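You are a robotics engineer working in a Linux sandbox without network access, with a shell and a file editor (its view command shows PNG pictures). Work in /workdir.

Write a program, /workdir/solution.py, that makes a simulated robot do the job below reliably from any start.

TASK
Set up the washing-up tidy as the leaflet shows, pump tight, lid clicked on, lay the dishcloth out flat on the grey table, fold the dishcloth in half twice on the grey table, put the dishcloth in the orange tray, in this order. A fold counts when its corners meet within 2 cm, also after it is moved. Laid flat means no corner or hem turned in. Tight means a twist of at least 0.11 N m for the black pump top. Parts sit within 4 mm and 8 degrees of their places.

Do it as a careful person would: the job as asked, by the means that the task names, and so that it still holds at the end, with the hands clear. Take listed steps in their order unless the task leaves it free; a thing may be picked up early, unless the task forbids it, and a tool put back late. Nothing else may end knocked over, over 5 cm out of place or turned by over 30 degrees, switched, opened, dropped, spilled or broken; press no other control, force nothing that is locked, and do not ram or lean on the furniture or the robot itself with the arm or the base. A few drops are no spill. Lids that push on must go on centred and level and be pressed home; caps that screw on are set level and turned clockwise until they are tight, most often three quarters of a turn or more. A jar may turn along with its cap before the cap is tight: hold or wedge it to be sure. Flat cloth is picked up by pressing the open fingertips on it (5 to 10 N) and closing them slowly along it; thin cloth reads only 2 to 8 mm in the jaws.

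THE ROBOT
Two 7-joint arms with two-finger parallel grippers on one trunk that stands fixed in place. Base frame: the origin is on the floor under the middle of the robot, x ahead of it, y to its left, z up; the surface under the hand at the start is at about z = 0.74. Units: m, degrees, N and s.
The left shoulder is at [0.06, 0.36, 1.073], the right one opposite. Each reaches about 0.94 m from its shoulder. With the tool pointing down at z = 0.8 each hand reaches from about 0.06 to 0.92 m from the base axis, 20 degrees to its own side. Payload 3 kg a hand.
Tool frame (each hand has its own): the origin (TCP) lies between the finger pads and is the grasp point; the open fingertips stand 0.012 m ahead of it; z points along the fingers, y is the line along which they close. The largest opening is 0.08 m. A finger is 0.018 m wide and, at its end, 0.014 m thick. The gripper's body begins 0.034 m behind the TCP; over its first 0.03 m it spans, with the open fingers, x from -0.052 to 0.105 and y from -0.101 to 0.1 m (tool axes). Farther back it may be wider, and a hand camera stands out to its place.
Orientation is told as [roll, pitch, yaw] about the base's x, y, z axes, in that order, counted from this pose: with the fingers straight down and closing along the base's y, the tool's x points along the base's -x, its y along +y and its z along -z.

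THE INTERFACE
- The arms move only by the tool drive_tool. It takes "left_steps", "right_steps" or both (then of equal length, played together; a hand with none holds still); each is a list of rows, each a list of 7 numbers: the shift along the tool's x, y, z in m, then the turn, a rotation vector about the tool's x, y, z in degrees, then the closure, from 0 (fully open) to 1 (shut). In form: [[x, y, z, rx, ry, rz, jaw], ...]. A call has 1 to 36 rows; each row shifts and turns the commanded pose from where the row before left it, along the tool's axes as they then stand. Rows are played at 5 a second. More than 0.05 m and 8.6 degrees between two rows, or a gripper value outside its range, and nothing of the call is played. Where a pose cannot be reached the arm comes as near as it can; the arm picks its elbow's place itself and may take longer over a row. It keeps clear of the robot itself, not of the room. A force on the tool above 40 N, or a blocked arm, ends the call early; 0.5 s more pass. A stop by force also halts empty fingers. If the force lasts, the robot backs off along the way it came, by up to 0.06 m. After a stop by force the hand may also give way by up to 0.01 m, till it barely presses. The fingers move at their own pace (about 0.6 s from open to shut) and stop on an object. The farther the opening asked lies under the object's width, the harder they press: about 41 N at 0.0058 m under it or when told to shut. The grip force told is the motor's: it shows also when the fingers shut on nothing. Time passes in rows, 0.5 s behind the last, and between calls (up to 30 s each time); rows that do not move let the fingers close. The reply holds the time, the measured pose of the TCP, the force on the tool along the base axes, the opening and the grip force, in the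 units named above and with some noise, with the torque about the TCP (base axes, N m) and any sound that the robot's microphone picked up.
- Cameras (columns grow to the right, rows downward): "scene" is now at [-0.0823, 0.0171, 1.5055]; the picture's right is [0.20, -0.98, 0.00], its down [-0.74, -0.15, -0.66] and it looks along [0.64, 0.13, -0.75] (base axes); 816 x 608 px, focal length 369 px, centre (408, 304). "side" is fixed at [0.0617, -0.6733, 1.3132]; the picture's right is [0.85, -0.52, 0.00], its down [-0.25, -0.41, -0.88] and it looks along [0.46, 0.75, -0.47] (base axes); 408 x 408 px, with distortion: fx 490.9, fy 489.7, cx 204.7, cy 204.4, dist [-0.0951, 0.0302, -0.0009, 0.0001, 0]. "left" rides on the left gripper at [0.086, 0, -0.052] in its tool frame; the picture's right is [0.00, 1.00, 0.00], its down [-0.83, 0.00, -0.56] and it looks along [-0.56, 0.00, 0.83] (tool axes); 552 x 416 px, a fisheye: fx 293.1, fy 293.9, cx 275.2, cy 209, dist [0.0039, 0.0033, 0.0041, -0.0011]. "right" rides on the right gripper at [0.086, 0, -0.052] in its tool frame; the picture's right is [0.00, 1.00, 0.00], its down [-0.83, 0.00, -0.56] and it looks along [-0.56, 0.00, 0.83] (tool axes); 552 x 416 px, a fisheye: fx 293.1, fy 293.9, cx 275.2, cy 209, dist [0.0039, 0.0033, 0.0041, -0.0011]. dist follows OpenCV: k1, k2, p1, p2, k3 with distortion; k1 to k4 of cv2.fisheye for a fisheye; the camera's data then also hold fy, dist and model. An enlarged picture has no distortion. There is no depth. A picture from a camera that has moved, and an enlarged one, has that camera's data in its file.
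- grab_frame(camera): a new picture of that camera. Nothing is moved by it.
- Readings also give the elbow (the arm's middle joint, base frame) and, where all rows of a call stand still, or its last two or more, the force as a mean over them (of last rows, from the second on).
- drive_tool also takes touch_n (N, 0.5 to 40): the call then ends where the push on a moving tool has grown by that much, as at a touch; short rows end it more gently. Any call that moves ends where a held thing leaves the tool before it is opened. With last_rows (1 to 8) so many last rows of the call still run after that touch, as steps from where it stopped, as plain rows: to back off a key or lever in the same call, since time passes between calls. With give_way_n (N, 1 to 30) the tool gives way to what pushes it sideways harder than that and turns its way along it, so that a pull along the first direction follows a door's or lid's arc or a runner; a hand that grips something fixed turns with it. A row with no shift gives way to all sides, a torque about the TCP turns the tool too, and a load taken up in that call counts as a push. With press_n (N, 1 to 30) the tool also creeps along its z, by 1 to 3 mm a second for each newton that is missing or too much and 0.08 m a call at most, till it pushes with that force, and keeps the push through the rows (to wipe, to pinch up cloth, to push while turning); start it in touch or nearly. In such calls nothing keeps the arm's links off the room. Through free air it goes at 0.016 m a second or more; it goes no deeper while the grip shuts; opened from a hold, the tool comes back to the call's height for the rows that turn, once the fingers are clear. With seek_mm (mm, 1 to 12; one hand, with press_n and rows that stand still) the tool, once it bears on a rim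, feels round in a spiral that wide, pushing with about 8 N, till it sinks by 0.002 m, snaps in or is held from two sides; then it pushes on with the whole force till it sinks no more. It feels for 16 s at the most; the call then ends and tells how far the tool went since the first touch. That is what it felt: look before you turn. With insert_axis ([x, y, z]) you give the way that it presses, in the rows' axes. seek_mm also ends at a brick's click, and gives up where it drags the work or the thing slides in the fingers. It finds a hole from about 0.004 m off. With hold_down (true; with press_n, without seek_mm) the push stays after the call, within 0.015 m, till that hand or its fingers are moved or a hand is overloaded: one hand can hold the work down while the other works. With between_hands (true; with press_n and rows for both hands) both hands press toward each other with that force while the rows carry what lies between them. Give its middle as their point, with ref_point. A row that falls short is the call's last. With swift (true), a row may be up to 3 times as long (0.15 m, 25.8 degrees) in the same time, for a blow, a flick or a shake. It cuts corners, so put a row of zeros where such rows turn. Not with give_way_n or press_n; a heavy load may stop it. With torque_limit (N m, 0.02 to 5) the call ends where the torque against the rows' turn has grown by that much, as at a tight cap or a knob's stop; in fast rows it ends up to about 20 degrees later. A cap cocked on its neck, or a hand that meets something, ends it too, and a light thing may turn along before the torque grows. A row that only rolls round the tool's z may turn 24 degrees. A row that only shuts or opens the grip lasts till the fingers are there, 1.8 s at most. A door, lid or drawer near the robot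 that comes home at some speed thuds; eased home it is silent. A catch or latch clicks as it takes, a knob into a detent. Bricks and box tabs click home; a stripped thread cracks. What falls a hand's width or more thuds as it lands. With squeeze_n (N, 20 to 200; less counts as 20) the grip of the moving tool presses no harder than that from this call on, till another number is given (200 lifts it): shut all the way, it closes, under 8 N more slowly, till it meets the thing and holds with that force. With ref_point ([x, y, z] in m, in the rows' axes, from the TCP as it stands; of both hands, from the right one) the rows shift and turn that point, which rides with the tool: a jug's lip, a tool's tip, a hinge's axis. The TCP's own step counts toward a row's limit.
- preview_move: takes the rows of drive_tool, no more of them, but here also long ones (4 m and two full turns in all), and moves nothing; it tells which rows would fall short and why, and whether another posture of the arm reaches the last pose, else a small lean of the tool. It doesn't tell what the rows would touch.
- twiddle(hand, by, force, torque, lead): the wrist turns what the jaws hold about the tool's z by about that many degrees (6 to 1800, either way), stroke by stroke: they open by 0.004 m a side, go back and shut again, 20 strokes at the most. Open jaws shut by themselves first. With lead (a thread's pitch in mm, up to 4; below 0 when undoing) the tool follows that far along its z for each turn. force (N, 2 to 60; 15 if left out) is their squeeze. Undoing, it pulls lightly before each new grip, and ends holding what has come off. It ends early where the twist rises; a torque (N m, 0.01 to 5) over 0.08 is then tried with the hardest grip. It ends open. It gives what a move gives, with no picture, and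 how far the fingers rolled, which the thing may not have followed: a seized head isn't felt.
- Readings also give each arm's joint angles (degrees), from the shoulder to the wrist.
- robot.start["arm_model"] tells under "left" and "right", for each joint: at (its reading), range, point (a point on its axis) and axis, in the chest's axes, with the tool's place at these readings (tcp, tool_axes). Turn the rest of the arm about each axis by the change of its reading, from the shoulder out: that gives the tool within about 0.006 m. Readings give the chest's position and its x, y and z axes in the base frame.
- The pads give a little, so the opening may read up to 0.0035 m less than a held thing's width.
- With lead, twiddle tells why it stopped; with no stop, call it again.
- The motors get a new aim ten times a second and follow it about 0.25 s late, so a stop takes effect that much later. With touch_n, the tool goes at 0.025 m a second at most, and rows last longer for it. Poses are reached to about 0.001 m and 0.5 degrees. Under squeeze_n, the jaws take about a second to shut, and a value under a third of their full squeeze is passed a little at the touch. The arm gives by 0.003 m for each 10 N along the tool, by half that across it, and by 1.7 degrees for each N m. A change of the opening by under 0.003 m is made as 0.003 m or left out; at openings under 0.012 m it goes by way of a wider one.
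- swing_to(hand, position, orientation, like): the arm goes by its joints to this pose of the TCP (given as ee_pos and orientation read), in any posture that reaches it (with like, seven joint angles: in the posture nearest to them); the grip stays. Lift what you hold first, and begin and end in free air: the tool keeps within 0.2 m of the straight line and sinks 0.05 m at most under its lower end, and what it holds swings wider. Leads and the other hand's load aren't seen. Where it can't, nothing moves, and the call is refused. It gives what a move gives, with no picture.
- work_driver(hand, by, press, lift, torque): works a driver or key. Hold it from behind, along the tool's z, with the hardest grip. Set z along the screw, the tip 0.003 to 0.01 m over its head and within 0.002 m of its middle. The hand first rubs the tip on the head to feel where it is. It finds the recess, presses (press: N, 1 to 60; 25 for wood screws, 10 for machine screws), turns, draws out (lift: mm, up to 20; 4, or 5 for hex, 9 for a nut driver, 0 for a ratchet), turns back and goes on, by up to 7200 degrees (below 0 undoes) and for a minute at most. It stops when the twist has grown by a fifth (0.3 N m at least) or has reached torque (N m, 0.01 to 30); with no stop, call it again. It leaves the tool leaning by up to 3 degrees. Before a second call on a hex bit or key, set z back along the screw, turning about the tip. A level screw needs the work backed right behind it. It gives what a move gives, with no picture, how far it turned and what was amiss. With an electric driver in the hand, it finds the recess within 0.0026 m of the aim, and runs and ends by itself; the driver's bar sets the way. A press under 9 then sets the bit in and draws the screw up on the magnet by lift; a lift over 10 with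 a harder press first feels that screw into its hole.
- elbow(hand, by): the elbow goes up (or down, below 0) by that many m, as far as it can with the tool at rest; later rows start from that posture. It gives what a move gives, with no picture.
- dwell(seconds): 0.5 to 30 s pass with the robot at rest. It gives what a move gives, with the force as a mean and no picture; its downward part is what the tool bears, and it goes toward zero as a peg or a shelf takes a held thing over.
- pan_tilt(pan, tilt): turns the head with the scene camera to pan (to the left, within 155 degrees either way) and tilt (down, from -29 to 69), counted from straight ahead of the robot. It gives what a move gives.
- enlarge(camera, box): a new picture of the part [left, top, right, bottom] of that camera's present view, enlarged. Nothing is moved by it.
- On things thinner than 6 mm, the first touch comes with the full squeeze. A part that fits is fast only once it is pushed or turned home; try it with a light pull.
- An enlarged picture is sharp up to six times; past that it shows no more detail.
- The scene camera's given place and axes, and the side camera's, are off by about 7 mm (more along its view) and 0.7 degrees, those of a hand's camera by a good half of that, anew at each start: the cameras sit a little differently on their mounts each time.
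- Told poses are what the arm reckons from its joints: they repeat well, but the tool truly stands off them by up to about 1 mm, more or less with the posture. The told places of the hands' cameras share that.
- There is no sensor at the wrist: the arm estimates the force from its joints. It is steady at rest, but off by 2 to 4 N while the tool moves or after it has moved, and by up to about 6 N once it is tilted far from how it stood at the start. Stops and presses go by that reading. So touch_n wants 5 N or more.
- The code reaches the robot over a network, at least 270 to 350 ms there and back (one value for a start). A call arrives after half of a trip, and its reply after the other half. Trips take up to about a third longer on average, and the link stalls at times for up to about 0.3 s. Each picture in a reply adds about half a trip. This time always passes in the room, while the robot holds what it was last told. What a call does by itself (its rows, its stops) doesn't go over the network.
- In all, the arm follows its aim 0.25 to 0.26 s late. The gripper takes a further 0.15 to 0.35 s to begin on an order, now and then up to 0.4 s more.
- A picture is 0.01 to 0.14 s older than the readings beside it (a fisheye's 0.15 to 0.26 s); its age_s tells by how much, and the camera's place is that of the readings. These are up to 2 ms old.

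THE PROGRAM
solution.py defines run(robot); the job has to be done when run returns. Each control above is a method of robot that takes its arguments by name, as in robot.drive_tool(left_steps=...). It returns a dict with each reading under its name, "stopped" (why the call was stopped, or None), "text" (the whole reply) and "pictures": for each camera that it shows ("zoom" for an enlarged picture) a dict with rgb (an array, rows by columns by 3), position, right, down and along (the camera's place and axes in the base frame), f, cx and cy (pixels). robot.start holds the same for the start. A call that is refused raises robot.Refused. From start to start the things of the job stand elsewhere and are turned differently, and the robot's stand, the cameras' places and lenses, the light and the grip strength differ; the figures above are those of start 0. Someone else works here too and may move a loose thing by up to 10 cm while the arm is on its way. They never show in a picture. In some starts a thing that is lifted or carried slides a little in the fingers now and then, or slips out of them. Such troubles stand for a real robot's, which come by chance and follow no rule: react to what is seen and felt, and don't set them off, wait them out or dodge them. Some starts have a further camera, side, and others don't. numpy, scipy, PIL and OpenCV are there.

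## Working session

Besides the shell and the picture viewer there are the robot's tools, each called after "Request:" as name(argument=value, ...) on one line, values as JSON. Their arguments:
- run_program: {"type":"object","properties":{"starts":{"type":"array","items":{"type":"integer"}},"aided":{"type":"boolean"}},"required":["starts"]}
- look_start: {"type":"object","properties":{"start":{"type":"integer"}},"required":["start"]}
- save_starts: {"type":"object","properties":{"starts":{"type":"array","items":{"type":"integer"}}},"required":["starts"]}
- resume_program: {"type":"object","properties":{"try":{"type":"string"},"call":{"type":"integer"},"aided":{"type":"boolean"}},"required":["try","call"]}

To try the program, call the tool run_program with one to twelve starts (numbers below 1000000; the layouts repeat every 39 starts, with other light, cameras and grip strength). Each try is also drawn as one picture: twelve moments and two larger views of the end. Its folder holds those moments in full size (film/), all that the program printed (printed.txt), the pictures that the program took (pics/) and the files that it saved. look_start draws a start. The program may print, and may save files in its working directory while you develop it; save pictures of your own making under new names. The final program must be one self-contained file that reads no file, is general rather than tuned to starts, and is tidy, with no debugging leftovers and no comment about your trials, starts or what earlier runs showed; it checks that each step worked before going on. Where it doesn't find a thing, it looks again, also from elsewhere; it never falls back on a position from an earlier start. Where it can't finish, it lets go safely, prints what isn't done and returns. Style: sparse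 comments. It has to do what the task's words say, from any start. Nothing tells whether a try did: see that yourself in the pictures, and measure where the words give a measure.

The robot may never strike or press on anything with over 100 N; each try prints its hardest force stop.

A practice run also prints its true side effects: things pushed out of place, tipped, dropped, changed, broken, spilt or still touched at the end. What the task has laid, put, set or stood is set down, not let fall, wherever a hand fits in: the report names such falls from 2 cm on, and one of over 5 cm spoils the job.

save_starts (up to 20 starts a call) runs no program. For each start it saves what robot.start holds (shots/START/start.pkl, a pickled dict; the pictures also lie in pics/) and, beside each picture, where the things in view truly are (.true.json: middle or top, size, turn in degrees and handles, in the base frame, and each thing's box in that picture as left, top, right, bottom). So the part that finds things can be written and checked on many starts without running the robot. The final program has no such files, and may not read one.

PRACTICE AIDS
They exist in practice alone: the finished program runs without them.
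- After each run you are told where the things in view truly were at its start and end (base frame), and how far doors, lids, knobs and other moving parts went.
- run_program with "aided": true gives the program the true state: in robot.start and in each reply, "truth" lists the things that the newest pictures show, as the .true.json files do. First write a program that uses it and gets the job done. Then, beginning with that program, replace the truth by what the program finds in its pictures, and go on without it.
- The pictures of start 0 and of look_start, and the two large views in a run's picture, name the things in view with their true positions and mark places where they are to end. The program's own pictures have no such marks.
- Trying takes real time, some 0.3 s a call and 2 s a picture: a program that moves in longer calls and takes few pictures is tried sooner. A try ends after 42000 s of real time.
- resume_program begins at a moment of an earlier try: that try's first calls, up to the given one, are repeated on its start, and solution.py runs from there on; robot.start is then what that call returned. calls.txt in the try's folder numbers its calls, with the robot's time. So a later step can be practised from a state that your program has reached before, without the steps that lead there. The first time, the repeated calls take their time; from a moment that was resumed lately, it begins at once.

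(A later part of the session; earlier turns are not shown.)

```bash
cd /workdir; cat src/e_sheet.py src/g_courses.py
```

```text
# ---------------------------------------------------------------- seeing the cloth

# The cloth's own frame has x along a short hem and y along a long one; corners are numbered anticlockwise.
CLOTH = vec(0.275, 0.33)
CORNERS = np.array([(0, 0), (1, 0), (1, 1), (0, 1)]) * CLOTH
Tip = namedtuple('Tip', 'pos inward fill misfit')


def soft(depth):
    return np.clip(depth / 0.003 + 0.5, 0, 1)


def plaid(points):
    """Greenness of the cloth at points of its own frame: 1 in the checks, 0 beside it."""
    inside = soft(CLOTH / 2 - np.abs(points - CLOTH / 2)).prod(-1)
    check = soft(np.abs(wrap(points - (0.002, 0.0313), vec(0.0346, 0.0341))) - 0.0037).prod(-1)
    return (inside * (0.26 + 0.74 * check)).astype(np.float32)


def patch(number, along, inward):
    """The pattern on a grid that is counted from one of the corners."""
    return plaid(CORNERS[number] + along[:, None, None] * heading(90 * number)[:2] + inward[:, None] * heading(90 * number + 90)[:2])


def sides_of(quad):
    return norm(np.roll(quad, -1, 0) - quad)


def matched(quad, model):
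    """The same corners, in the order of the model's."""
    return min((np.roll(quad, n, 0) for n in range(4)), key=lambda q: norm(q - q.mean(0) - model + model.mean(0)).sum())


class Outline:
    """The cloth as seen from above, in a level picture of 1 mm pixels."""
    STEP = 0.001

    def __init__(self, view, centre):
        self.grid = ground_grid(at_height(centre, TABLE + 0.003), 0.3, self.STEP)
        self.image = view.sample(self.grid)  #DEV
        red, green, blue = np.log(cv2.GaussianBlur(view.sample(self.grid), (0, 0), 0.9) + 6).transpose(2, 0, 1)
        tint, warmth = green - (red + blue) / 2, green - red
        grey = (np.abs(tint - 0.015) < 0.05) & (np.abs(warmth) < 0.25) & (green > 3.5)
        if grey.any():
            tint, warmth = tint - np.median(tint[grey]), warmth - np.median(warmth[grey])
        checks = cv2.morphologyEx(((tint > 0.17) & (warmth > 0.15)).astype(np.uint8), cv2.MORPH_OPEN, disc(1))
        if checks.sum() < 2000:
            raise Trouble('the dishcloth is not in view')
        mask = cv2.dilate(checks, disc(10)) & (tint > 0.05) & (warmth > 0.03)
        mask = cv2.morphologyEx(cv2.morphologyEx(mask, cv2.MORPH_CLOSE, disc(4)), cv2.MORPH_OPEN, disc(2))
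        contour = max(cv2.findContours(mask, cv2.RETR_EXTERNAL, cv2.CHAIN_APPROX_NONE)[0], key=cv2.contourArea)
        self.mask = cv2.drawContours(np.zeros_like(mask), [contour], 0, 1, -1)
        self.green = (np.clip(tint / np.median(tint[checks > 0]), 0, 1) * cv2.dilate(self.mask, disc(3))).astype(np.float32)
        self.index = contour[:, 0, 1], contour[:, 0, 0]
        self.edge = self.grid[self.index]
        self.share = self.mask.sum() * self.STEP ** 2 / CLOTH.prod()
        self.centre = self.grid[self.mask > 0].mean(0)
        self.whole = view.shows(self.edge) and 0 < contour.min() and contour.max() < len(mask) - 1

    def at(self, points):
        pixels = ((self.grid[0, 0] - points) / self.STEP).astype(np.float32)
        return cv2.remap(self.green, pixels[..., 1], pixels[..., 0], cv2.INTER_LINEAR)

    def spheres(self):
        return balls(self.grid[::25, ::25][self.mask[::25, ::25] > 0] + 0.008 * UP, 0.02)

    def corner(self, pos, inward):
        """How unlike a corner of the cloth this place is, and the place and bisector that fit best."""
        line, search = np.arange(-10, 53) * self.STEP, np.arange(-20, 59) * self.STEP
        weight = (1 / (1 + (np.hypot(*np.meshgrid(line, line)) / 0.05) ** 4)).astype(np.float32)
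        patches = [patch(number, line, line) for number in range(4)]
        found = []
        for angle in inward + np.arange(-24, 25, 3):
            a, b = heading(angle - 45), heading(angle + 45)
            seen = self.at(pos + search[:, None, None] * a + search[None, :, None] * b)
            for pattern in patches + [p.T.copy() for p in patches]:
                misfit, _, (j, i), _ = cv2.minMaxLoc(cv2.matchTemplate(seen, pattern, cv2.TM_SQDIFF, mask=weight))
                found.append((np.sqrt(max(misfit, 0) / (weight ** 2).sum()), pos + (search[i] - line[0]) * a + (search[j] - line[0]) * b, angle))
        return min(found, key=lambda f: f[0])

    def tips(self):
        kernel = disc(20).astype(np.float32)
        fill = cv2.filter2D(self.mask.astype(np.float32), -1, kernel / kernel.sum())[self.index]
        tips = []
        for i in np.flatnonzero((fill <= ndimage.minimum_filter1d(fill, 31, mode='wrap')) & (fill < 0.44)):
            pos = self.edge[i]
            if all(norm(pos - tip.pos) > 0.015 for tip in tips):
                inward = bearing(self.grid[(self.mask > 0) & (norm(self.grid - pos) < 0.025)].mean(0) - pos)
                misfit, *fitted = self.corner(pos, inward)
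                tips.append(Tip(*(fitted if misfit < 0.2 else (pos, inward)), fill[i], misfit))
        return tips

    def border(self):
        """The outline in even steps, anticlockwise, with its direction and how unlike a hem the cloth is there."""
        smooth = ndimage.gaussian_filter1d(self.edge, 4, axis=0, mode='wrap')
        smooth = smooth[::1 if np.cross(smooth, np.roll(smooth, -1, 0))[:, 2].sum() > 0 else -1]
        along = np.r_[0, np.cumsum(norm(np.diff(smooth, axis=0)))]
        line = np.stack([np.interp(np.arange(0, along[-1], self.STEP), along, c) for c in smooth.T], -1)
        ahead = unit(ndimage.gaussian_filter1d(line, 7, axis=0, order=1, mode='wrap'))
        strip = line[:, None] + np.arange(-11, 44)[:, None] * self.STEP * np.cross(UP, ahead)[:, None]
        seen = self.at(np.pad(strip, ((20, 19), (0, 0), (0, 0)), mode='wrap'))
        patterns = [patch(number, np.arange(first, first + 40) * self.STEP, np.arange(-6, 38) * self.STEP) for number in range(4) for first in range(100, 134, 2)]
        misfit = np.min([cv2.matchTemplate(seen, pattern, cv2.TM_SQDIFF).min(1) for pattern in patterns], 0)
        return line, ahead, np.sqrt(np.maximum(misfit, 0) / patterns[0].size)

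    def hems(self):
        """Pairs of tips, clockwise, that may be the two ends of one hem, the likeliest first."""
        tips, (line, ahead, misfit) = self.tips(), self.border()
        places = np.array([norm(line - tip.pos).argmin() for tip in tips])
        dents = np.maximum(wrap(bearing(ahead) - bearing(np.roll(ahead, -1, 0))), 0) / 100
        pairs = []
        for first, place in zip(tips, places):
            steps = (places - place) % len(line)
            for second, count in zip(tips, steps):
                if 150 < count < 380 and norm(first.pos - second.pos) > 0.125:
                    arc = np.arange(place + 20, place + count - 20) % len(line)
                    kinks = sum(0.44 - tip.fill for tip, n in zip(tips, steps) if 15 < n < count - 15)
                    ends = np.sort([(tip.misfit, tip.fill) for tip in (first, second)], 0) * [(3, 3), (5, 22)]
                    score = 13 - ends.sum() - 12 * np.minimum(misfit[arc], 0.3).mean() - dents[arc].sum() - 3 * kinks - 0.023 * max(250 - count, 0)
                    pairs.append((score, second, first))
        return [pair[1:] for pair in sorted(pairs, key=lambda pair: -pair[0])]

    def quad(self):
        """Where straight lines fitted to the four sides meet: near left, near right, far right, far left."""
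        rect = cv2.boxPoints(cv2.minAreaRect((self.edge[:, :2] * 1000).astype(np.float32))) / 1000
        lines = []
        for a, b in zip(rect, np.roll(rect, -1, 0)):
            along = unit(b - a)
            out = vec(along[1], -along[0])
            s, d = (self.edge[:, :2] - a) @ along / norm(b - a), (self.edge[:, :2] - a) @ out
            side = (s > 0.15) & (s < 0.85) & (np.abs(d) < 0.04)
            slope, offset = np.polyfit(s[side], d[side], 1) if side.sum() > 20 else (0, 0)
            lines.append((a + offset * out, b - a + slope * out))
        quad = np.array([vec(p + u * np.linalg.solve(np.c_[u, -v], q - p)[0], TABLE) for (p, u), (q, v) in zip(lines, lines[1:] + lines[:1])])
        quad = quad[np.argsort(bearing(quad - quad.mean(0)))]
        return np.roll(quad, -(np.roll(quad, -1, 0) - quad)[:, 1].argmin(), 0)

    def near_side(self):
        """The quad, narrowed to where its near side really is straight."""
        quad = self.quad()
        along = unit(quad[1] - quad[0])
        offsets = self.edge - quad[0]
        reach = (offsets @ along)[np.abs(offsets @ np.cross(UP, along)) < 0.008]
        return np.clip([reach.min(initial=1), reach.max(initial=0)], 0, sides_of(quad)[0])

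    def flaw(self):
        """The worst of the signs that the cloth is not flat, each as a share of what passes."""
        quad, (line, _, misfit) = self.quad(), self.border()
        inward = bearing(unit(np.roll(quad, 1, 0) - quad) + unit(np.roll(quad, -1, 0) - quad))
        signs = [(1 - self.share) / 0.05, np.abs(np.sort(sides_of(quad)) - np.repeat(CLOTH, 2)).max() / 0.008,
                 misfit[norm(line[:, None] - quad).min(1) > 0.035].max() / 0.23, *(self.corner(*c)[0] / 0.15 for c in zip(quad, inward))]
        log('   flaws', np.round(signs, 2), np.round(sides_of(quad) * 1000))  #DEV
        return max(signs)
# ---------------------------------------------------------------- courses for one hand or both

# A way is a list of marks; the jaws close along the bearing `closing`, and `pace` is the length of a row.
Mark = namedtuple('Mark', 'pos closing tilt gap pace')
Step = namedtuple('Step', 'pos axes gap pace')
Course = namedtuple('Course', 'cost steps tag station', defaults=[None, None])
AWKWARD = 19


def steps_of(hand, way, flip, lean=0.0):
    """The fingertips tilt toward the closing bearing and lean to its left; high up, they also lean to keep the wrist in easy reach."""
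    pos, closing, tilt, gap, pace = (np.array(column, float) for column in zip(*way))
    ahead, height = heading(closing), pos[:, 2] - TABLE
    axes = spin(tilt[:, None] * np.cross(ahead, UP)) @ spin((lean * ahead.T).T) @ spin((closing + flip)[:, None] * UP) @ tool_axes(0)
    wrist = pos - 0.207 * axes[..., 2] - hand.chain.points[0]
    far = np.clip(norm(wrist) - 0.755, 0, 0.1) * np.clip((height - 0.05) / 0.05, 0, 1)
    near = np.clip(0.28 - wrist[:, 0], 0, 0.11) * np.clip((height - 0.08) / 0.12, 0, 1)
    ease = far[:, None] * unit(np.cross(wrist, UP)) + near[:, None] * LEFT
    return list(map(Step, pos, spin(300 * ease * (gap == 0)[:, None]) @ axes, gap, pace))


def refined(pos, axes):
    """Paths (first index) with poses put in so that no step is long, and where the given poses now are."""
    more, given = [(pos[0], axes[0])], [0]
    for i in range(len(pos) - 1):
        shift, turn = pos[i + 1] - pos[i], spin_of(axes[i + 1] @ np.swapaxes(axes[i], -1, -2))
        count = int(np.ceil(max(norm(shift).max() / 0.05, norm(turn).max() / 12) - 0.001))
        more += [(pos[i] + n / count * shift, spin(n / count * turn) @ axes[i]) for n in range(1, count + 1)]
        given.append(len(more) - 1)
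    return *map(np.array, zip(*more)), np.array(given)


class Crew:
    """Chooses among courses and plays them. A plan gives a course for each hand that takes part."""

    def __init__(self, body, room):
        self.body, self.room, self.hands = body, room, (body.left, body.right)

    def rank(self, hand, courses, without, from_here=False):
        """The courses that the arm follows best, their costs, and the room that they take at each step."""
        level, *solids = self.room.solids('cloth', *without)
        options = [(c.steps[0].pos, c.steps[0].axes, c.cost, n) for n, c in enumerate(courses)]
        if from_here:
            stations = [Station(cost, hand.pos, hand.axes, hand.pos, hand.q, None, n) for *_, cost, n in options]
        else:
            stations = hand.stations(options, [level] + solids, courses[0].steps[0].gap, 0.05, alone=True, keep=len(options))
        if not stations:
            raise Trouble(f'the {hand.name} hand cannot get there')
        poses = [[(s.above, s.axes)] + courses[s.tag].steps for s in stations]
        pos, axes, given = refined(*(np.array([[pose[i] for pose in row] for row in poses]).swapaxes(0, 1) for i in range(2)))
        q, fine = hand.chain.follow(np.array([s.q for s in stations]), pos, axes)
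        bears = (pos[..., 2] < TABLE + 0.015) & (pos[..., 0] > self.room.front + 0.04)
        cost = (np.array([s.cost for s in stations]) + np.maximum(20 - hand.chain.leeway(q).min(0), 0) / 10 + 300 * (bears * hand.chain.unsteadiness(q)).max(0) ** 2
                + np.maximum(50 - q[..., 3].min(0), 0) / 6 + np.maximum(10 - np.abs(q[..., 5]).min(0), 0) / 3 + 40 * ~fine.all(0))
        order = np.argsort(cost)
        keep = order[np.sort(np.unique([stations[i].tag for i in order], return_index=True)[1])][:48]
        q, pos, axes = q[:, keep], pos[:, keep], axes[:, keep]
        table = box(vec(self.room.front + 0.5, 0, TABLE - 0.1), (1, 2, 0.2))
        fingers = np.array([carried(finger_spheres(step.gap), pos[i], axes[i]) for step, i in zip(courses[0].steps, given[1:])])
        room = np.vstack([clearance(solids + [table], hand.chain.spheres(q)) / 2, clearance(solids + [table], carried(PALM, pos, axes)),
                          clearance(solids, fingers)]).min(0)
        ranked = [courses[stations[i].tag]._replace(station=stations[i]) for i in keep]
        return ranked, cost[keep] + crowding(room) + 40 * (room < 0.003), hand.hull(q[given])

    def together(self, courses, from_here=False):
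        """The cheapest plan for both hands, from a function that lists a hand's courses."""
        (lefts, left_costs, left_hulls), (rights, right_costs, right_hulls) = (self.rank(hand, courses(hand), (), from_here) for hand in self.hands)
        apart = np.array([separation(left_hulls[:, i, None], right_hulls).min(0) for i in range(len(lefts))])
        costs = left_costs[:, None] + right_costs + crowding(apart / 2) + 40 * (apart < 0.004)
        i, j = np.unravel_index(costs.argmin(), costs.shape)
        log('   PLAN both %.1f' % costs[i, j], lefts[i].tag, rights[j].tag, 'apart %.3f' % apart[i, j])  #DEV
        if costs[i, j] > AWKWARD:
            raise Trouble('the hands cannot do that together')
        return dict(zip(self.hands, (lefts[i], rights[j])))

    def alone(self, courses, *without, hands=None):
        best = AWKWARD, None
        for hand in hands or self.hands:
            try:
                ranked, costs, _ = self.rank(hand, courses(hand), without)
            except Trouble:
                continue
            if costs.min() < best[0]:
                best = costs.min(), {hand: ranked[costs.argmin()]}
        if not best[1]:
            raise Trouble('neither hand can do that')
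        log('   PLAN %s %.1f' % (next(iter(best[1])).name, best[0]), next(iter(best[1].values())).tag)  #DEV
        return best[1]

    def arrive(self, plan):
        """The hands come one after the other, a little wide of their places, and then to their first steps."""
        self.body.play({hand: [(*hand.aim, 1 - course.steps[0].gap / OPEN)] for hand, course in plan.items()})
        middle, hands = np.mean([course.station.pos for course in plan.values()], 0), list(plan)[::-1]
        hands[0].other.park(self.room.solids())
        for hand in hands:
            station = plan[hand].station
            places = station.above + np.array([0.04, 0.08, 0.12, 0.16])[:, None] * (unit(at_height(station.pos - middle, 0)) + UP / 2)
            postures, fine = hand.chain.follow(station.q, places, [station.axes] * len(places))
            fine &= clearance(self.room.solids(), hand.hull(postures)) > 0.01
            hand.swing([station._replace(above=p, q=q) for p, q in zip(places[fine], postures[fine])] + [station], self.room.solids())
        self.play({hand: [c.steps[0]._replace(pos=c.station.above), c.steps[0]] for hand, c in plan.items()})

    def play(self, steps, **options):
        """Gives whether a touch has ended the steps; where the cloth slips out, they go on."""
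        paths = {hand: [(*hand.aim, hand.jaw)] for hand in steps}
        for goals in zip(*steps.values()):
            goals = dict(zip(steps, goals))
            count = max(max(len(hand.path(goal.pos, goal.axes, goal.pace, 8.0, start=paths[hand][-1])),
                            abs(OPEN * (1 - paths[hand][-1][2]) - goal.gap) / (2 * goal.pace)) for hand, goal in goals.items())
            for hand, goal in goals.items():
                poses = hand.path(goal.pos, goal.axes, 1, 180, round(count), paths[hand][-1])
                jaws = np.linspace(paths[hand][-1][2], 1 - goal.gap / OPEN, len(poses) + 1)[1:]
                paths[hand] += [(pos, axes, jaw) for (pos, axes, _), jaw in zip(poses, jaws)]
        stopped = self.body.play({hand: path[1:] for hand, path in paths.items()}, **options)['stopped'] or ''
        if 'left the tool' in stopped:
            log('   SLIP')  #DEV
            for hand in steps:
                hand.jaw = 1.0
            done = 1 + np.argmin([norm(step.pos - hand.pos) + 10 * step.gap for step in steps[hand]])
            return done < len(steps[hand]) and self.play({hand: rest[done:] for hand, rest in steps.items()}, **options)
        if stopped and 'touch_n' not in options:
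            raise Trouble('a hand was stopped: ' + stopped)
        return bool(stopped)

    def perform(self, plan, first, last=None, **options):
        return self.play({hand: course.steps[first:last] for hand, course in plan.items()}, **options)

    def bear(self, plan, force, last):
        """Goes down to the second step till each hand bears with about that force, and on to the last step at that height."""
        rest = {hand: hand.force[2] for hand in plan}
        sinks = {hand: 0.7 * GIVE * force - 0.009 * norm(hand.axes[:2, 2]) for hand in plan}
        lowered = lambda hand, steps: [step._replace(pos=step.pos - sinks[hand] * UP) for step in steps]
        for _ in range(4):
            self.play({hand: lowered(hand, course.steps[1:2] * 2) for hand, course in plan.items()})
            missing = {hand: force - (hand.force[2] - rest[hand] + (hand.pos[2] - hand.aim.pos[2]) / GIVE) / 2 for hand in plan}
            if max(map(abs, missing.values())) < 0.3 * force + 0.5:
                break
            sinks = {hand: sinks[hand] + GIVE * missing[hand] for hand in plan}
        self.play({hand: lowered(hand, course.steps[2:last]) for hand, course in plan.items()})

    def check_grip(self, plan, least, most):
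        """Backs out unless the jaws of each hand are between these openings."""
        if any(hand.gap > most for hand in plan):
            self.body.play({hand: hand.path(count=3) for hand in plan})
        log('   HELD', [hand.gap for hand in plan])  #DEV
        if not all(least < hand.gap < most for hand in plan):
            self.back_out(plan)
            raise Trouble('the grip has missed')

    def back_out(self, plan):
        self.play({hand: [c.steps[0]._replace(pos=pos) for pos in (hand.pos, c.steps[0].pos, c.station.above)] for hand, c in plan.items()})
```

Request:
run_program(starts=[273,275,277,279,280,281,283,285,286,288,290,292], aided=true)

```text
start 273: the program ran to its end; ended at 958 s after 427 calls; force stops 0; side effects: none; picture: runs/052_start273/film.png
truly, at the start (base frame, m): tidy base middle [0.737, 0.398, 0.751], turned 91.0 degrees; brown soap bottle middle [0.527, 0.503, 0.789], turned 24.0 degrees; brush dish middle [0.478, 0.295, 0.754], turned 95.0 degrees; steel tin middle [0.61, 0.525, 0.777], turned -11.0 degrees; round pot brush middle [0.485, 0.383, 0.772], turned 107.0 degrees; black pump top middle [0.606, 0.327, 0.754], turned -64.0 degrees; wooden tin lid middle [0.639, 0.242, 0.748], turned -25.0 degrees; dishcloth middle [0.654, 0.066, 0.756], its own corners [[0.624, 0.073, 0.741], [0.607, 0.003, 0.748], [0.685, -0.021, 0.741], [0.691, 0.191, 0.741]], 28% lying open; grey table top [0.748, 0.14, 0.74], turned -90.0 degrees; tray top [0.556, -0.181, 0.744], turned -96.0 degrees; pump block middle [0.589, 0.421, 0.768], turned -72.0 degrees; orange tray middle [0.556, -0.181, 0.751], turned -96.0 degrees
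truly, at the end (base frame, m): tidy base middle [0.739, 0.397, 0.751], turned 91.0 degrees; brown soap bottle middle [0.739, 0.325, 0.795], turned -176.0 degrees; brush dish middle [0.739, 0.396, 0.76], turned 95.0 degrees; steel tin middle [0.739, 0.465, 0.783], turned -19.0 degrees; round pot brush middle [0.738, 0.396, 0.782], turned 146.0 degrees; black pump top middle [0.747, 0.325, 0.827], turned 88.0 degrees; wooden tin lid middle [0.739, 0.465, 0.824], turned -24.0 degrees; dishcloth middle [0.552, -0.172, 0.748], its own corners [[0.479, -0.099, 0.75], [0.483, -0.096, 0.745], [0.482, -0.096, 0.748], [0.482, -0.094, 0.75]], 26% lying open; grey table top [0.748, 0.14, 0.74], turned -90.0 degrees; tray top [0.558, -0.18, 0.744], turned -96.0 degrees; pump block middle [0.589, 0.421, 0.768], turned -72.0 degrees
The tidy is set up and the folded dishcloth is in the tray.
corners apart 7 mm, open 0.26

start 275: the program ran to its end; ended at 894 s after 397 calls; force stops 0; side effects: none; picture: runs/052_start275/film.png
truly, at the start (base frame, m): tidy base middle [0.664, 0.339, 0.751], turned -96.0 degrees; brown soap bottle middle [0.444, 0.458, 0.789], turned 160.0 degrees; brush dish middle [0.369, 0.359, 0.754], turned -142.0 degrees; steel tin middle [0.556, 0.473, 0.777], turned -24.0 degrees; round pot brush middle [0.386, 0.167, 0.772], turned -106.0 degrees; black pump top middle [0.487, 0.263, 0.754], turned -42.0 degrees; wooden tin lid middle [0.337, 0.253, 0.748], turned -122.0 degrees; dishcloth middle [0.565, 0.037, 0.757], its own corners [[0.536, 0.033, 0.741], [0.512, -0.031, 0.762], [0.579, -0.066, 0.741], [0.676, 0.149, 0.741]], 35% lying open; grey table top [0.648, 0.09, 0.74], turned -90.0 degrees; tray top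 [0.625, -0.176, 0.744], turned -104.0 degrees; orange tray middle [0.625, -0.176, 0.751], turned -104.0 degrees; pump block middle [0.536, 0.373, 0.768], turned -77.0 degrees
truly, at the end (base frame, m): tidy base middle [0.664, 0.339, 0.751], turned -96.0 degrees; brown soap bottle middle [0.671, 0.408, 0.795], turned -50.0 degrees; brush dish middle [0.663, 0.338, 0.76], turned 128.0 degrees; steel tin middle [0.654, 0.269, 0.783], turned -34.0 degrees; round pot brush middle [0.663, 0.338, 0.782], turned 54.0 degrees; black pump top middle [0.663, 0.409, 0.827], turned -98.0 degrees; wooden tin lid middle [0.654, 0.269, 0.823], turned -42.0 degrees; dishcloth middle [0.617, -0.169, 0.748], its own corners [[0.555, -0.085, 0.751], [0.564, -0.08, 0.745], [0.564, -0.083, 0.748], [0.563, -0.079, 0.75]], 27% lying open; grey table top [0.648, 0.09, 0.74], turned -90.0 degrees; tray top [0.624, -0.177, 0.744], turned -104.0 degrees; pump block middle [0.536, 0.373, 0.768], turned -77.0 degrees; drip stand insert middle [0.774, -0.635, 0.937], turned -90.0 degrees; drip stand middle [0.779, -0.635, 0.926], turned -90.0 degrees
The tidy is set up and the folded dishcloth is in the tray.
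corners apart 12 mm, open 0.27

start 277: the program ran to its end; ended at 1101 s after 522 calls; force stops 0; side effects: st cloth on the floor; picture: runs/052_start277/film.png
truly, at the start (base frame, m): tidy base middle [0.759, 0.449, 0.751], turned 121.0 degrees; brown soap bottle middle [0.608, 0.539, 0.789], turned -74.0 degrees; brush dish middle [0.462, 0.564, 0.754], turned -55.0 degrees; steel tin middle [0.585, 0.318, 0.777], turned -85.0 degrees; round pot brush middle [0.532, 0.446, 0.772], turned -2.0 degrees; black pump top middle [0.434, 0.436, 0.754], turned -164.0 degrees; wooden tin lid middle [0.506, 0.298, 0.748], turned -26.0 degrees; dishcloth middle [0.666, 0.116, 0.757], its own corners [[0.64, 0.136, 0.741], [0.625, 0.034, 0.764], [0.656, 0.018, 0.752], [0.768, 0.213, 0.741]], 30% lying open; grey table top [0.748, 0.19, 0.74], turned -90.0 degrees; tray top [0.574, -0.051, 0.744], turned -97.0 degrees; pump block middle [0.624, 0.462, 0.768], turned -72.0 degrees; orange tray middle [0.574, -0.051, 0.751], turned -97.0 degrees
truly, at the end (base frame, m): tidy base middle [0.76, 0.449, 0.751], turned 121.0 degrees; brown soap bottle middle [0.795, 0.388, 0.795], turned 115.0 degrees; brush dish middle [0.76, 0.451, 0.76], turned -35.0 degrees; steel tin middle [0.725, 0.51, 0.783], turned -34.0 degrees; round pot brush middle [0.76, 0.45, 0.782], turned 48.0 degrees; black pump top middle [0.802, 0.392, 0.827], turned 120.0 degrees; wooden tin lid middle [0.725, 0.51, 0.823], turned 44.0 degrees; dishcloth middle [0.397, 0.17, 0.008], its own corners [[0.462, 0.266, 0.002], [0.484, 0.072, 0.001], [0.502, 0.1, 0.001], [0.479, 0.215, 0.007]], 37% lying open; grey table top [0.748, 0.19, 0.74], turned -90.0 degrees; tray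 top [0.574, -0.052, 0.744], turned -97.0 degrees; pump block middle [0.624, 0.462, 0.768], turned -72.0 degrees
Not done: laying out, folding and stowing the dishcloth (cannot find the dishcloth).
corners apart 195 mm, open 0.37

start 279: the program ran to its end; ended at 1079 s after 468 calls; force stops 0; side effects: none; picture: runs/052_start279/film.png
truly, at the start (base frame, m): tidy base middle [0.712, 0.293, 0.751], turned 89.0 degrees; brown soap bottle middle [0.718, 0.522, 0.789], turned 74.0 degrees; brush dish middle [0.611, 0.445, 0.754], turned 25.0 degrees; steel tin middle [0.447, 0.201, 0.777], turned -145.0 degrees; round pot brush middle [0.613, 0.196, 0.772], turned -21.0 degrees; black pump top middle [0.418, 0.46, 0.754], turned 96.0 degrees; wooden tin lid middle [0.605, 0.279, 0.748], turned -152.0 degrees; dishcloth middle [0.592, 0.031, 0.759], its own corners [[0.576, 0.046, 0.741], [0.542, -0.019, 0.768], [0.567, -0.038, 0.808], [0.712, 0.112, 0.745]], 21% lying open; grey table top [0.698, 0.09, 0.74], turned -90.0 degrees; tray top [0.551, -0.172, 0.744], turned -82.0 degrees; orange tray middle [0.551, -0.172, 0.751], turned -82.0 degrees; pump block middle [0.527, 0.359, 0.768], turned -111.0 degrees
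truly, at the end (base frame, m): tidy base middle [0.712, 0.292, 0.751], turned 89.0 degrees; brown soap bottle middle [0.71, 0.222, 0.795], turned -156.0 degrees; brush dish middle [0.711, 0.291, 0.76], turned -145.0 degrees; steel tin middle [0.715, 0.362, 0.783], turned -75.0 degrees; round pot brush middle [0.71, 0.29, 0.782], turned -22.0 degrees; black pump top middle [0.719, 0.222, 0.827], turned 90.0 degrees; wooden tin lid middle [0.715, 0.362, 0.823], turned -176.0 degrees; dishcloth middle [0.547, -0.168, 0.75], its own corners [[0.456, -0.115, 0.755], [0.459, -0.114, 0.752], [0.461, -0.115, 0.745], [0.456, -0.121, 0.755]], 25% lying open; grey table top [0.698, 0.09, 0.74], turned -90.0 degrees; tray top [0.552, -0.174, 0.744], turned -83.0 degrees; pump block middle [0.527, 0.359, 0.768], turned -111.0 degrees
The tidy is set up and the folded dishcloth is in the tray.
corners apart 13 mm, open 0.25

start 280: the program ran to its end; ended at 1324 s after 575 calls; force stops 0; side effects: none; picture: runs/052_start280/film.png
truly, at the start (base frame, m): tidy base middle [0.7, 0.364, 0.751], turned -75.0 degrees; brown soap bottle middle [0.577, 0.483, 0.789], turned 6.0 degrees; brush dish middle [0.472, 0.481, 0.754], turned -88.0 degrees; steel tin middle [0.418, 0.559, 0.777], turned -31.0 degrees; round pot brush middle [0.426, 0.353, 0.772], turned -134.0 degrees; black pump top middle [0.541, 0.243, 0.754], turned -145.0 degrees; wooden tin lid middle [0.389, 0.453, 0.748], turned -166.0 degrees; dishcloth middle [0.634, 0.075, 0.758], its own corners [[0.61, 0.084, 0.741], [0.593, 0.035, 0.759], [0.62, -0.007, 0.748], [0.717, 0.128, 0.741]], 26% lying open; grey table top [0.698, 0.14, 0.74], turned -90.0 degrees; tray top [0.586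, -0.132, 0.744], turned -70.0 degrees; pump block middle [0.507, 0.406, 0.768], turned -107.0 degrees; orange tray middle [0.586, -0.132, 0.751], turned -70.0 degrees
truly, at the end (base frame, m): tidy base middle [0.701, 0.364, 0.751], turned -75.0 degrees; brown soap bottle middle [0.684, 0.432, 0.795], turned -35.0 degrees; brush dish middle [0.7, 0.363, 0.76], turned 179.0 degrees; steel tin middle [0.719, 0.296, 0.783], turned -50.0 degrees; round pot brush middle [0.7, 0.362, 0.782], turned -84.0 degrees; black pump top middle [0.676, 0.429, 0.827], turned -74.0 degrees; wooden tin lid middle [0.719, 0.296, 0.823], turned -114.0 degrees; dishcloth middle [0.577, -0.131, 0.748], its own corners [[0.481, -0.089, 0.745], [0.483, -0.1, 0.753], [0.482, -0.095, 0.753], [0.48, -0.089, 0.747]], 27% lying open; grey table top [0.698, 0.14, 0.74], turned -90.0 degrees; tray top [0.587, -0.132, 0.744], turned -70.0 degrees; pump block middle [0.507, 0.406, 0.768], turned -107.0 degrees
The tidy is set up and the folded dishcloth is in the tray.
corners apart 14 mm, open 0.27

start 281: the program ran to its end; ended at 1145 s after 496 calls; force stops 0; side effects: none; picture: runs/052_start281/film.png
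truly, at the start (base frame, m): tidy base middle [0.582, 0.363, 0.751], turned -89.0 degrees; brown soap bottle middle [0.399, 0.317, 0.789], turned -4.0 degrees; brush dish middle [0.425, 0.515, 0.754], turned 67.0 degrees; steel tin middle [0.49, 0.336, 0.777], turned -170.0 degrees; round pot brush middle [0.52, 0.562, 0.772], turned -44.0 degrees; black pump top middle [0.376, 0.184, 0.754], turned -11.0 degrees; wooden tin lid middle [0.335, 0.511, 0.748], turned -103.0 degrees; dishcloth middle [0.504, 0.096, 0.755], its own corners [[0.478, 0.106, 0.741], [0.466, -0.003, 0.741], [0.48, 0.009, 0.744], [0.603, 0.208, 0.741]], 27% lying open; grey table top [0.598, 0.14, 0.74], turned -90.0 degrees; tray top [0.434, -0.174, 0.744], turned -92.0 degrees; pump block middle [0.481, 0.427, 0.768], turned -70.0 degrees; orange tray middle [0.434, -0.174, 0.751], turned -92.0 degrees
truly, at the end (base frame, m): tidy base middle [0.582, 0.365, 0.751], turned -89.0 degrees; brown soap bottle middle [0.582, 0.436, 0.795], turned 134.0 degrees; brush dish middle [0.581, 0.364, 0.76], turned -132.0 degrees; steel tin middle [0.584, 0.295, 0.783], turned 180.0 degrees; round pot brush middle [0.581, 0.362, 0.782], turned -74.0 degrees; black pump top middle [0.574, 0.436, 0.827], turned -90.0 degrees; wooden tin lid middle [0.584, 0.295, 0.823], turned -73.0 degrees; dishcloth middle [0.428, -0.164, 0.748], its own corners [[0.346, -0.105, 0.756], [0.361, -0.101, 0.745], [0.352, -0.099, 0.753], [0.355, -0.093, 0.758]], 27% lying open; grey table top [0.598, 0.14, 0.74], turned -90.0 degrees; tray top [0.435, -0.174, 0.744], turned -92.0 degrees; pump block middle [0.481, 0.427, 0.768], turned -70.0 degrees; drip stand insert middle [0.724, -0.585, 0.937], turned -90.0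 degrees; drip stand middle [0.729, -0.585, 0.926], turned -90.0 degrees
The tidy is set up and the folded dishcloth is in the tray.
corners apart 19 mm, open 0.27

start 283: the program ran to its end; ended at 880 s after 400 calls; force stops 0; side effects: none; picture: runs/052_start283/film.png
truly, at the start (base frame, m): tidy base middle [0.68, 0.413, 0.751], turned -90.0 degrees; brown soap bottle middle [0.567, 0.46, 0.789], turned 0.0 degrees; brush dish middle [0.511, 0.246, 0.754], turned -95.0 degrees; steel tin middle [0.5, 0.352, 0.777], turned -94.0 degrees; round pot brush middle [0.474, 0.457, 0.772], turned -112.0 degrees; black pump top middle [0.57, 0.336, 0.791], turned -66.0 degrees; wooden tin lid middle [0.333, 0.266, 0.748], turned -1.0 degrees; dishcloth middle [0.57, 0.122, 0.756], its own corners [[0.524, 0.119, 0.741], [0.516, 0.036, 0.773], [0.576, 0.04, 0.741], [0.58, 0.194, 0.751]], 30% lying open; grey table top [0.648, 0.14, 0.74], turned -90.0 degrees; tray top [0.569, -0.138, 0.744], turned -90.0 degrees; pump block middle [0.578, 0.339, 0.768], turned -66.0 degrees; orange tray middle [0.569, -0.138, 0.751], turned -90.0 degrees
truly, at the end (base frame, m): tidy base middle [0.68, 0.413, 0.751], turned -90.0 degrees; brown soap bottle middle [0.68, 0.483, 0.795], turned 160.0 degrees; brush dish middle [0.682, 0.413, 0.76], turned -135.0 degrees; steel tin middle [0.682, 0.344, 0.783], turned -74.0 degrees; round pot brush middle [0.682, 0.414, 0.782], turned 78.0 degrees; black pump top middle [0.671, 0.483, 0.827], turned -92.0 degrees; wooden tin lid middle [0.682, 0.344, 0.823], turned 79.0 degrees; dishcloth middle [0.563, -0.132, 0.748], its own corners [[0.478, -0.069, 0.748], [0.487, -0.061, 0.745], [0.49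, -0.063, 0.747], [0.49, -0.06, 0.753]], 27% lying open; grey table top [0.648, 0.14, 0.74], turned -90.0 degrees; tray top [0.57, -0.14, 0.744], turned -90.0 degrees; pump block middle [0.578, 0.339, 0.768], turned -66.0 degrees; drip stand insert middle [0.774, -0.585, 0.937], turned -90.0 degrees; drip stand middle [0.779, -0.585, 0.926], turned -90.0 degrees
The tidy is set up and the folded dishcloth is in the tray.
corners apart 16 mm, open 0.27

start 285: the program ran to its end; ended at 1441 s after 596 calls; force stops 0; side effects: none; picture: runs/052_start285/film.png
truly, at the start (base frame, m): tidy base middle [0.853, 0.324, 0.751], turned -102.0 degrees; brown soap bottle middle [0.731, 0.196, 0.789], turned -6.0 degrees; brush dish middle [0.604, 0.437, 0.754], turned -142.0 degrees; steel tin middle [0.695, 0.278, 0.777], turned 84.0 degrees; round pot brush middle [0.512, 0.339, 0.772], turned 118.0 degrees; black pump top middle [0.479, 0.454, 0.754], turned 133.0 degrees; wooden tin lid middle [0.7, 0.418, 0.748], turned 18.0 degrees; dishcloth middle [0.739, 0.025, 0.761], its own corners [[0.711, 0.038, 0.741], [0.708, -0.05, 0.765], [0.737, -0.059, 0.76], [0.767, 0.116, 0.745]], 20% lying open; grey table top [0.798, 0.09, 0.74], turned -90.0 degrees; tray top [0.66, -0.208, 0.744], turned -94.0 degrees; pump block middle [0.561, 0.242, 0.768], turned -108.0 degrees; orange tray middle [0.66, -0.208, 0.751], turned -94.0 degrees
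truly, at the end (base frame, m): tidy base middle [0.852, 0.323, 0.751], turned -102.0 degrees; brown soap bottle middle [0.866, 0.391, 0.795], turned -177.0 degrees; brush dish middle [0.852, 0.323, 0.76], turned 48.0 degrees; steel tin middle [0.839, 0.255, 0.783], turned 44.0 degrees; round pot brush middle [0.852, 0.323, 0.782], turned 29.0 degrees; black pump top middle [0.858, 0.392, 0.827], turned -101.0 degrees; wooden tin lid middle [0.839, 0.255, 0.823], turned -61.0 degrees; dishcloth middle [0.652, -0.202, 0.748], its own corners [[0.581, -0.125, 0.746], [0.578, -0.139, 0.76], [0.578, -0.132, 0.753], [0.58, -0.126, 0.748]], 26% lying open; grey table top [0.798, 0.09, 0.74], turned -90.0 degrees; tray top [0.659, -0.208, 0.744], turned -94.0 degrees; pump block middle [0.561, 0.242, 0.768], turned -108.0 degrees
The tidy is set up and the folded dishcloth is in the tray.
corners apart 20 mm, open 0.26

start 286: the program ran to its end; ended at 1484 s after 660 calls; force stops 1, the hardest at 40 N; side effects: none; picture: runs/052_start286/film.png
truly, at the start (base frame, m): tidy base middle [0.718, 0.392, 0.751], turned -85.0 degrees; brown soap bottle middle [0.401, 0.41, 0.789], turned 42.0 degrees; brush dish middle [0.517, 0.528, 0.754], turned 177.0 degrees; steel tin middle [0.41, 0.502, 0.777], turned 135.0 degrees; round pot brush middle [0.498, 0.318, 0.772], turned -108.0 degrees; black pump top middle [0.589, 0.332, 0.754], turned 158.0 degrees; wooden tin lid middle [0.424, 0.14, 0.748], turned -115.0 degrees; dishcloth middle [0.567, 0.053, 0.759], its own corners [[0.541, 0.073, 0.741], [0.495, 0.026, 0.752], [0.541, -0.029, 0.752], [0.656, 0.147, 0.754]], 20% lying open; grey table top [0.698, 0.14, 0.74], turned -90.0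 degrees; tray top [0.597, -0.137, 0.744], turned -113.0 degrees; pump block middle [0.607, 0.421, 0.768], turned -76.0 degrees; orange tray middle [0.597, -0.137, 0.751], turned -113.0 degrees; tidy leaflet middle [0.887, 0.356, 0.873], turned -90.0 degrees
truly, at the end (base frame, m): tidy base middle [0.717, 0.392, 0.751], turned -85.0 degrees; brown soap bottle middle [0.71, 0.461, 0.795], turned -26.0 degrees; brush dish middle [0.716, 0.39, 0.76], turned -13.0 degrees; steel tin middle [0.724, 0.323, 0.783], turned 155.0 degrees; round pot brush middle [0.716, 0.391, 0.782], turned -138.0 degrees; black pump top middle [0.702, 0.461, 0.827], turned -84.0 degrees; wooden tin lid middle [0.725, 0.324, 0.824], turned -34.0 degrees; dishcloth middle [0.59, -0.128, 0.748], its own corners [[0.548, -0.033, 0.747], [0.538, -0.039, 0.747], [0.535, -0.041, 0.755], [0.547, -0.034, 0.745]], 27% lying open; grey table top [0.698, 0.14, 0.74], turned -90.0 degrees; tray top [0.596, -0.136, 0.744], turned -113.0 degrees; pump block middle [0.607, 0.421, 0.768], turned -76.0 degrees
The tidy is set up and the folded dishcloth is in the tray.
corners apart 17 mm, open 0.27

start 288: the program ran to its end; ended at 992 s after 449 calls; force stops 0; side effects: none; picture: runs/052_start288/film.png
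truly, at the start (base frame, m): tidy base middle [0.658, 0.422, 0.751], turned 93.0 degrees; brown soap bottle middle [0.677, 0.209, 0.789], turned 122.0 degrees; brush dish middle [0.359, 0.453, 0.754], turned -62.0 degrees; steel tin middle [0.353, 0.243, 0.777], turned -118.0 degrees; round pot brush middle [0.458, 0.33, 0.772], turned 173.0 degrees; black pump top middle [0.531, 0.362, 0.791], turned -72.0 degrees; wooden tin lid middle [0.568, 0.229, 0.748], turned -129.0 degrees; dishcloth middle [0.588, -0.006, 0.758], its own corners [[0.544, 0.007, 0.741], [0.516, -0.059, 0.758], [0.601, -0.106, 0.745], [0.689, 0.097, 0.741]], 32% lying open; grey table top [0.648, 0.09, 0.74], turned -90.0 degrees; tray top [0.559, -0.179, 0.744], turned -90.0 degrees; pump block middle [0.54, 0.365, 0.768], turned -72.0 degrees; orange tray middle [0.559, -0.179, 0.751], turned -90.0 degrees; tidy leaflet middle [0.862, 0.232, 0.873], turned -93.0 degrees
truly, at the end (base frame, m): tidy base middle [0.658, 0.422, 0.751], turned 93.0 degrees; brown soap bottle middle [0.663, 0.353, 0.795], turned 112.0 degrees; brush dish middle [0.659, 0.421, 0.76], turned 19.0 degrees; steel tin middle [0.654, 0.491, 0.783], turned 142.0 degrees; round pot brush middle [0.658, 0.42, 0.782], turned 162.0 degrees; black pump top middle [0.671, 0.353, 0.827], turned 90.0 degrees; wooden tin lid middle [0.654, 0.491, 0.823], turned 48.0 degrees; dishcloth middle [0.554, -0.17, 0.748], its own corners [[0.47, -0.109, 0.756], [0.474, -0.103, 0.745], [0.475, -0.103, 0.747], [0.471, -0.107, 0.749]], 27% lying open; grey table top [0.648, 0.09, 0.74], turned -90.0 degrees; tray top [0.561, -0.179, 0.744], turned -90.0 degrees; pump block middle [0.54, 0.365, 0.768], turned -72.0 degrees;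 drip stand insert middle [0.774, -0.635, 0.937], turned -90.0 degrees; drip stand middle [0.779, -0.635, 0.926], turned -90.0 degrees
The tidy is set up and the folded dishcloth is in the tray.
corners apart 13 mm, open 0.27

start 290: the program ran to its end; ended at 1044 s after 469 calls; force stops 0; side effects: none; picture: runs/052_start290/film.png
truly, at the start (base frame, m): tidy base middle [0.679, 0.396, 0.751], turned 104.0 degrees; brown soap bottle middle [0.528, 0.462, 0.789], turned -7.0 degrees; brush dish middle [0.318, 0.277, 0.754], turned -31.0 degrees; steel tin middle [0.395, 0.102, 0.777], turned -40.0 degrees; round pot brush middle [0.444, 0.361, 0.772], turned 146.0 degrees; black pump top middle [0.482, 0.205, 0.754], turned 92.0 degrees; wooden tin lid middle [0.649, 0.222, 0.748], turned -105.0 degrees; dishcloth middle [0.573, 0.032, 0.757], its own corners [[0.546, 0.046, 0.741], [0.51, -0.003, 0.765], [0.583, -0.063, 0.742], [0.655, 0.14, 0.744]], 30% lying open; grey table top [0.648, 0.09, 0.74], turned -90.0 degrees; tray top [0.549, -0.167, 0.744], turned -94.0 degrees; pump block middle [0.557, 0.357, 0.768], turned -89.0 degrees; orange tray middle [0.549, -0.167, 0.751], turned -94.0 degrees
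truly, at the end (base frame, m): tidy base middle [0.679, 0.397, 0.751], turned 104.0 degrees; brown soap bottle middle [0.697, 0.327, 0.795], turned 114.0 degrees; brush dish middle [0.68, 0.396, 0.76], turned 119.0 degrees; steel tin middle [0.661, 0.466, 0.783], turned 50.0 degrees; round pot brush middle [0.678, 0.396, 0.782], turned -103.0 degrees; black pump top middle [0.705, 0.329, 0.827], turned 104.0 degrees; wooden tin lid middle [0.661, 0.466, 0.823], turned -75.0 degrees; dishcloth middle [0.538, -0.157, 0.748], its own corners [[0.464, -0.087, 0.752], [0.467, -0.081, 0.745], [0.466, -0.082, 0.749], [0.465, -0.082, 0.751]], 26% lying open; grey table top [0.648, 0.09, 0.74], turned -90.0 degrees; tray top [0.547, -0.166, 0.744], turned -95.0 degrees; pump block middle [0.557, 0.357, 0.768], turned -89.0 degrees; drip stand insert middle [0.774, -0.635, 0.937], turned -90.0 degrees; drip stand middle [0.779, -0.635, 0.926], turned -90.0 degrees
The tidy is set up and the folded dishcloth is in the tray.
corners apart 10 mm, open 0.26

start 292: the program ran to its end; ended at 943 s after 434 calls; force stops 0; side effects: none; picture: runs/052_start292/film.png
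truly, at the start (base frame, m): tidy base middle [0.75, 0.345, 0.751], turned -110.0 degrees; brown soap bottle middle [0.527, 0.489, 0.789], turned -87.0 degrees; brush dish middle [0.713, 0.514, 0.754], turned 112.0 degrees; steel tin middle [0.456, 0.261, 0.777], turned -152.0 degrees; round pot brush middle [0.633, 0.554, 0.772], turned 79.0 degrees; black pump top middle [0.488, 0.369, 0.754], turned 131.0 degrees; wooden tin lid middle [0.456, 0.552, 0.748], turned -176.0 degrees; dishcloth middle [0.69, 0.056, 0.756], its own corners [[0.656, 0.072, 0.741], [0.611, 0.021, 0.771], [0.694, -0.015, 0.741], [0.739, 0.119, 0.756]], 29% lying open; grey table top [0.748, 0.14, 0.74], turned -90.0 degrees; tray top [0.598, -0.128, 0.744], turned -67.0 degrees; orange tray middle [0.598, -0.128, 0.751], turned -67.0 degrees; pump block middle [0.633, 0.401, 0.768], turned -87.0 degrees
truly, at the end (base frame, m): tidy base middle [0.749, 0.345, 0.751], turned -109.0 degrees; brown soap bottle middle [0.772, 0.409, 0.795], turned -118.0 degrees; brush dish middle [0.75, 0.344, 0.76], turned 52.0 degrees; steel tin middle [0.726, 0.279, 0.783], turned -111.0 degrees; round pot brush middle [0.749, 0.343, 0.782], turned 59.0 degrees; black pump top middle [0.764, 0.412, 0.827], turned -109.0 degrees; wooden tin lid middle [0.726, 0.279, 0.823], turned 136.0 degrees; dishcloth middle [0.585, -0.125, 0.748], its own corners [[0.487, -0.095, 0.751], [0.49, -0.087, 0.745], [0.489, -0.089, 0.748], [0.486, -0.089, 0.75]], 27% lying open; grey table top [0.748, 0.14, 0.74], turned -90.0 degrees; tray top [0.597, -0.126, 0.744], turned -67.0 degrees; pump block middle [0.633, 0.401, 0.768], turned -87.0 degrees
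The tidy is set up and the folded dishcloth is in the tray.
corners apart 10 mm, open 0.27
```

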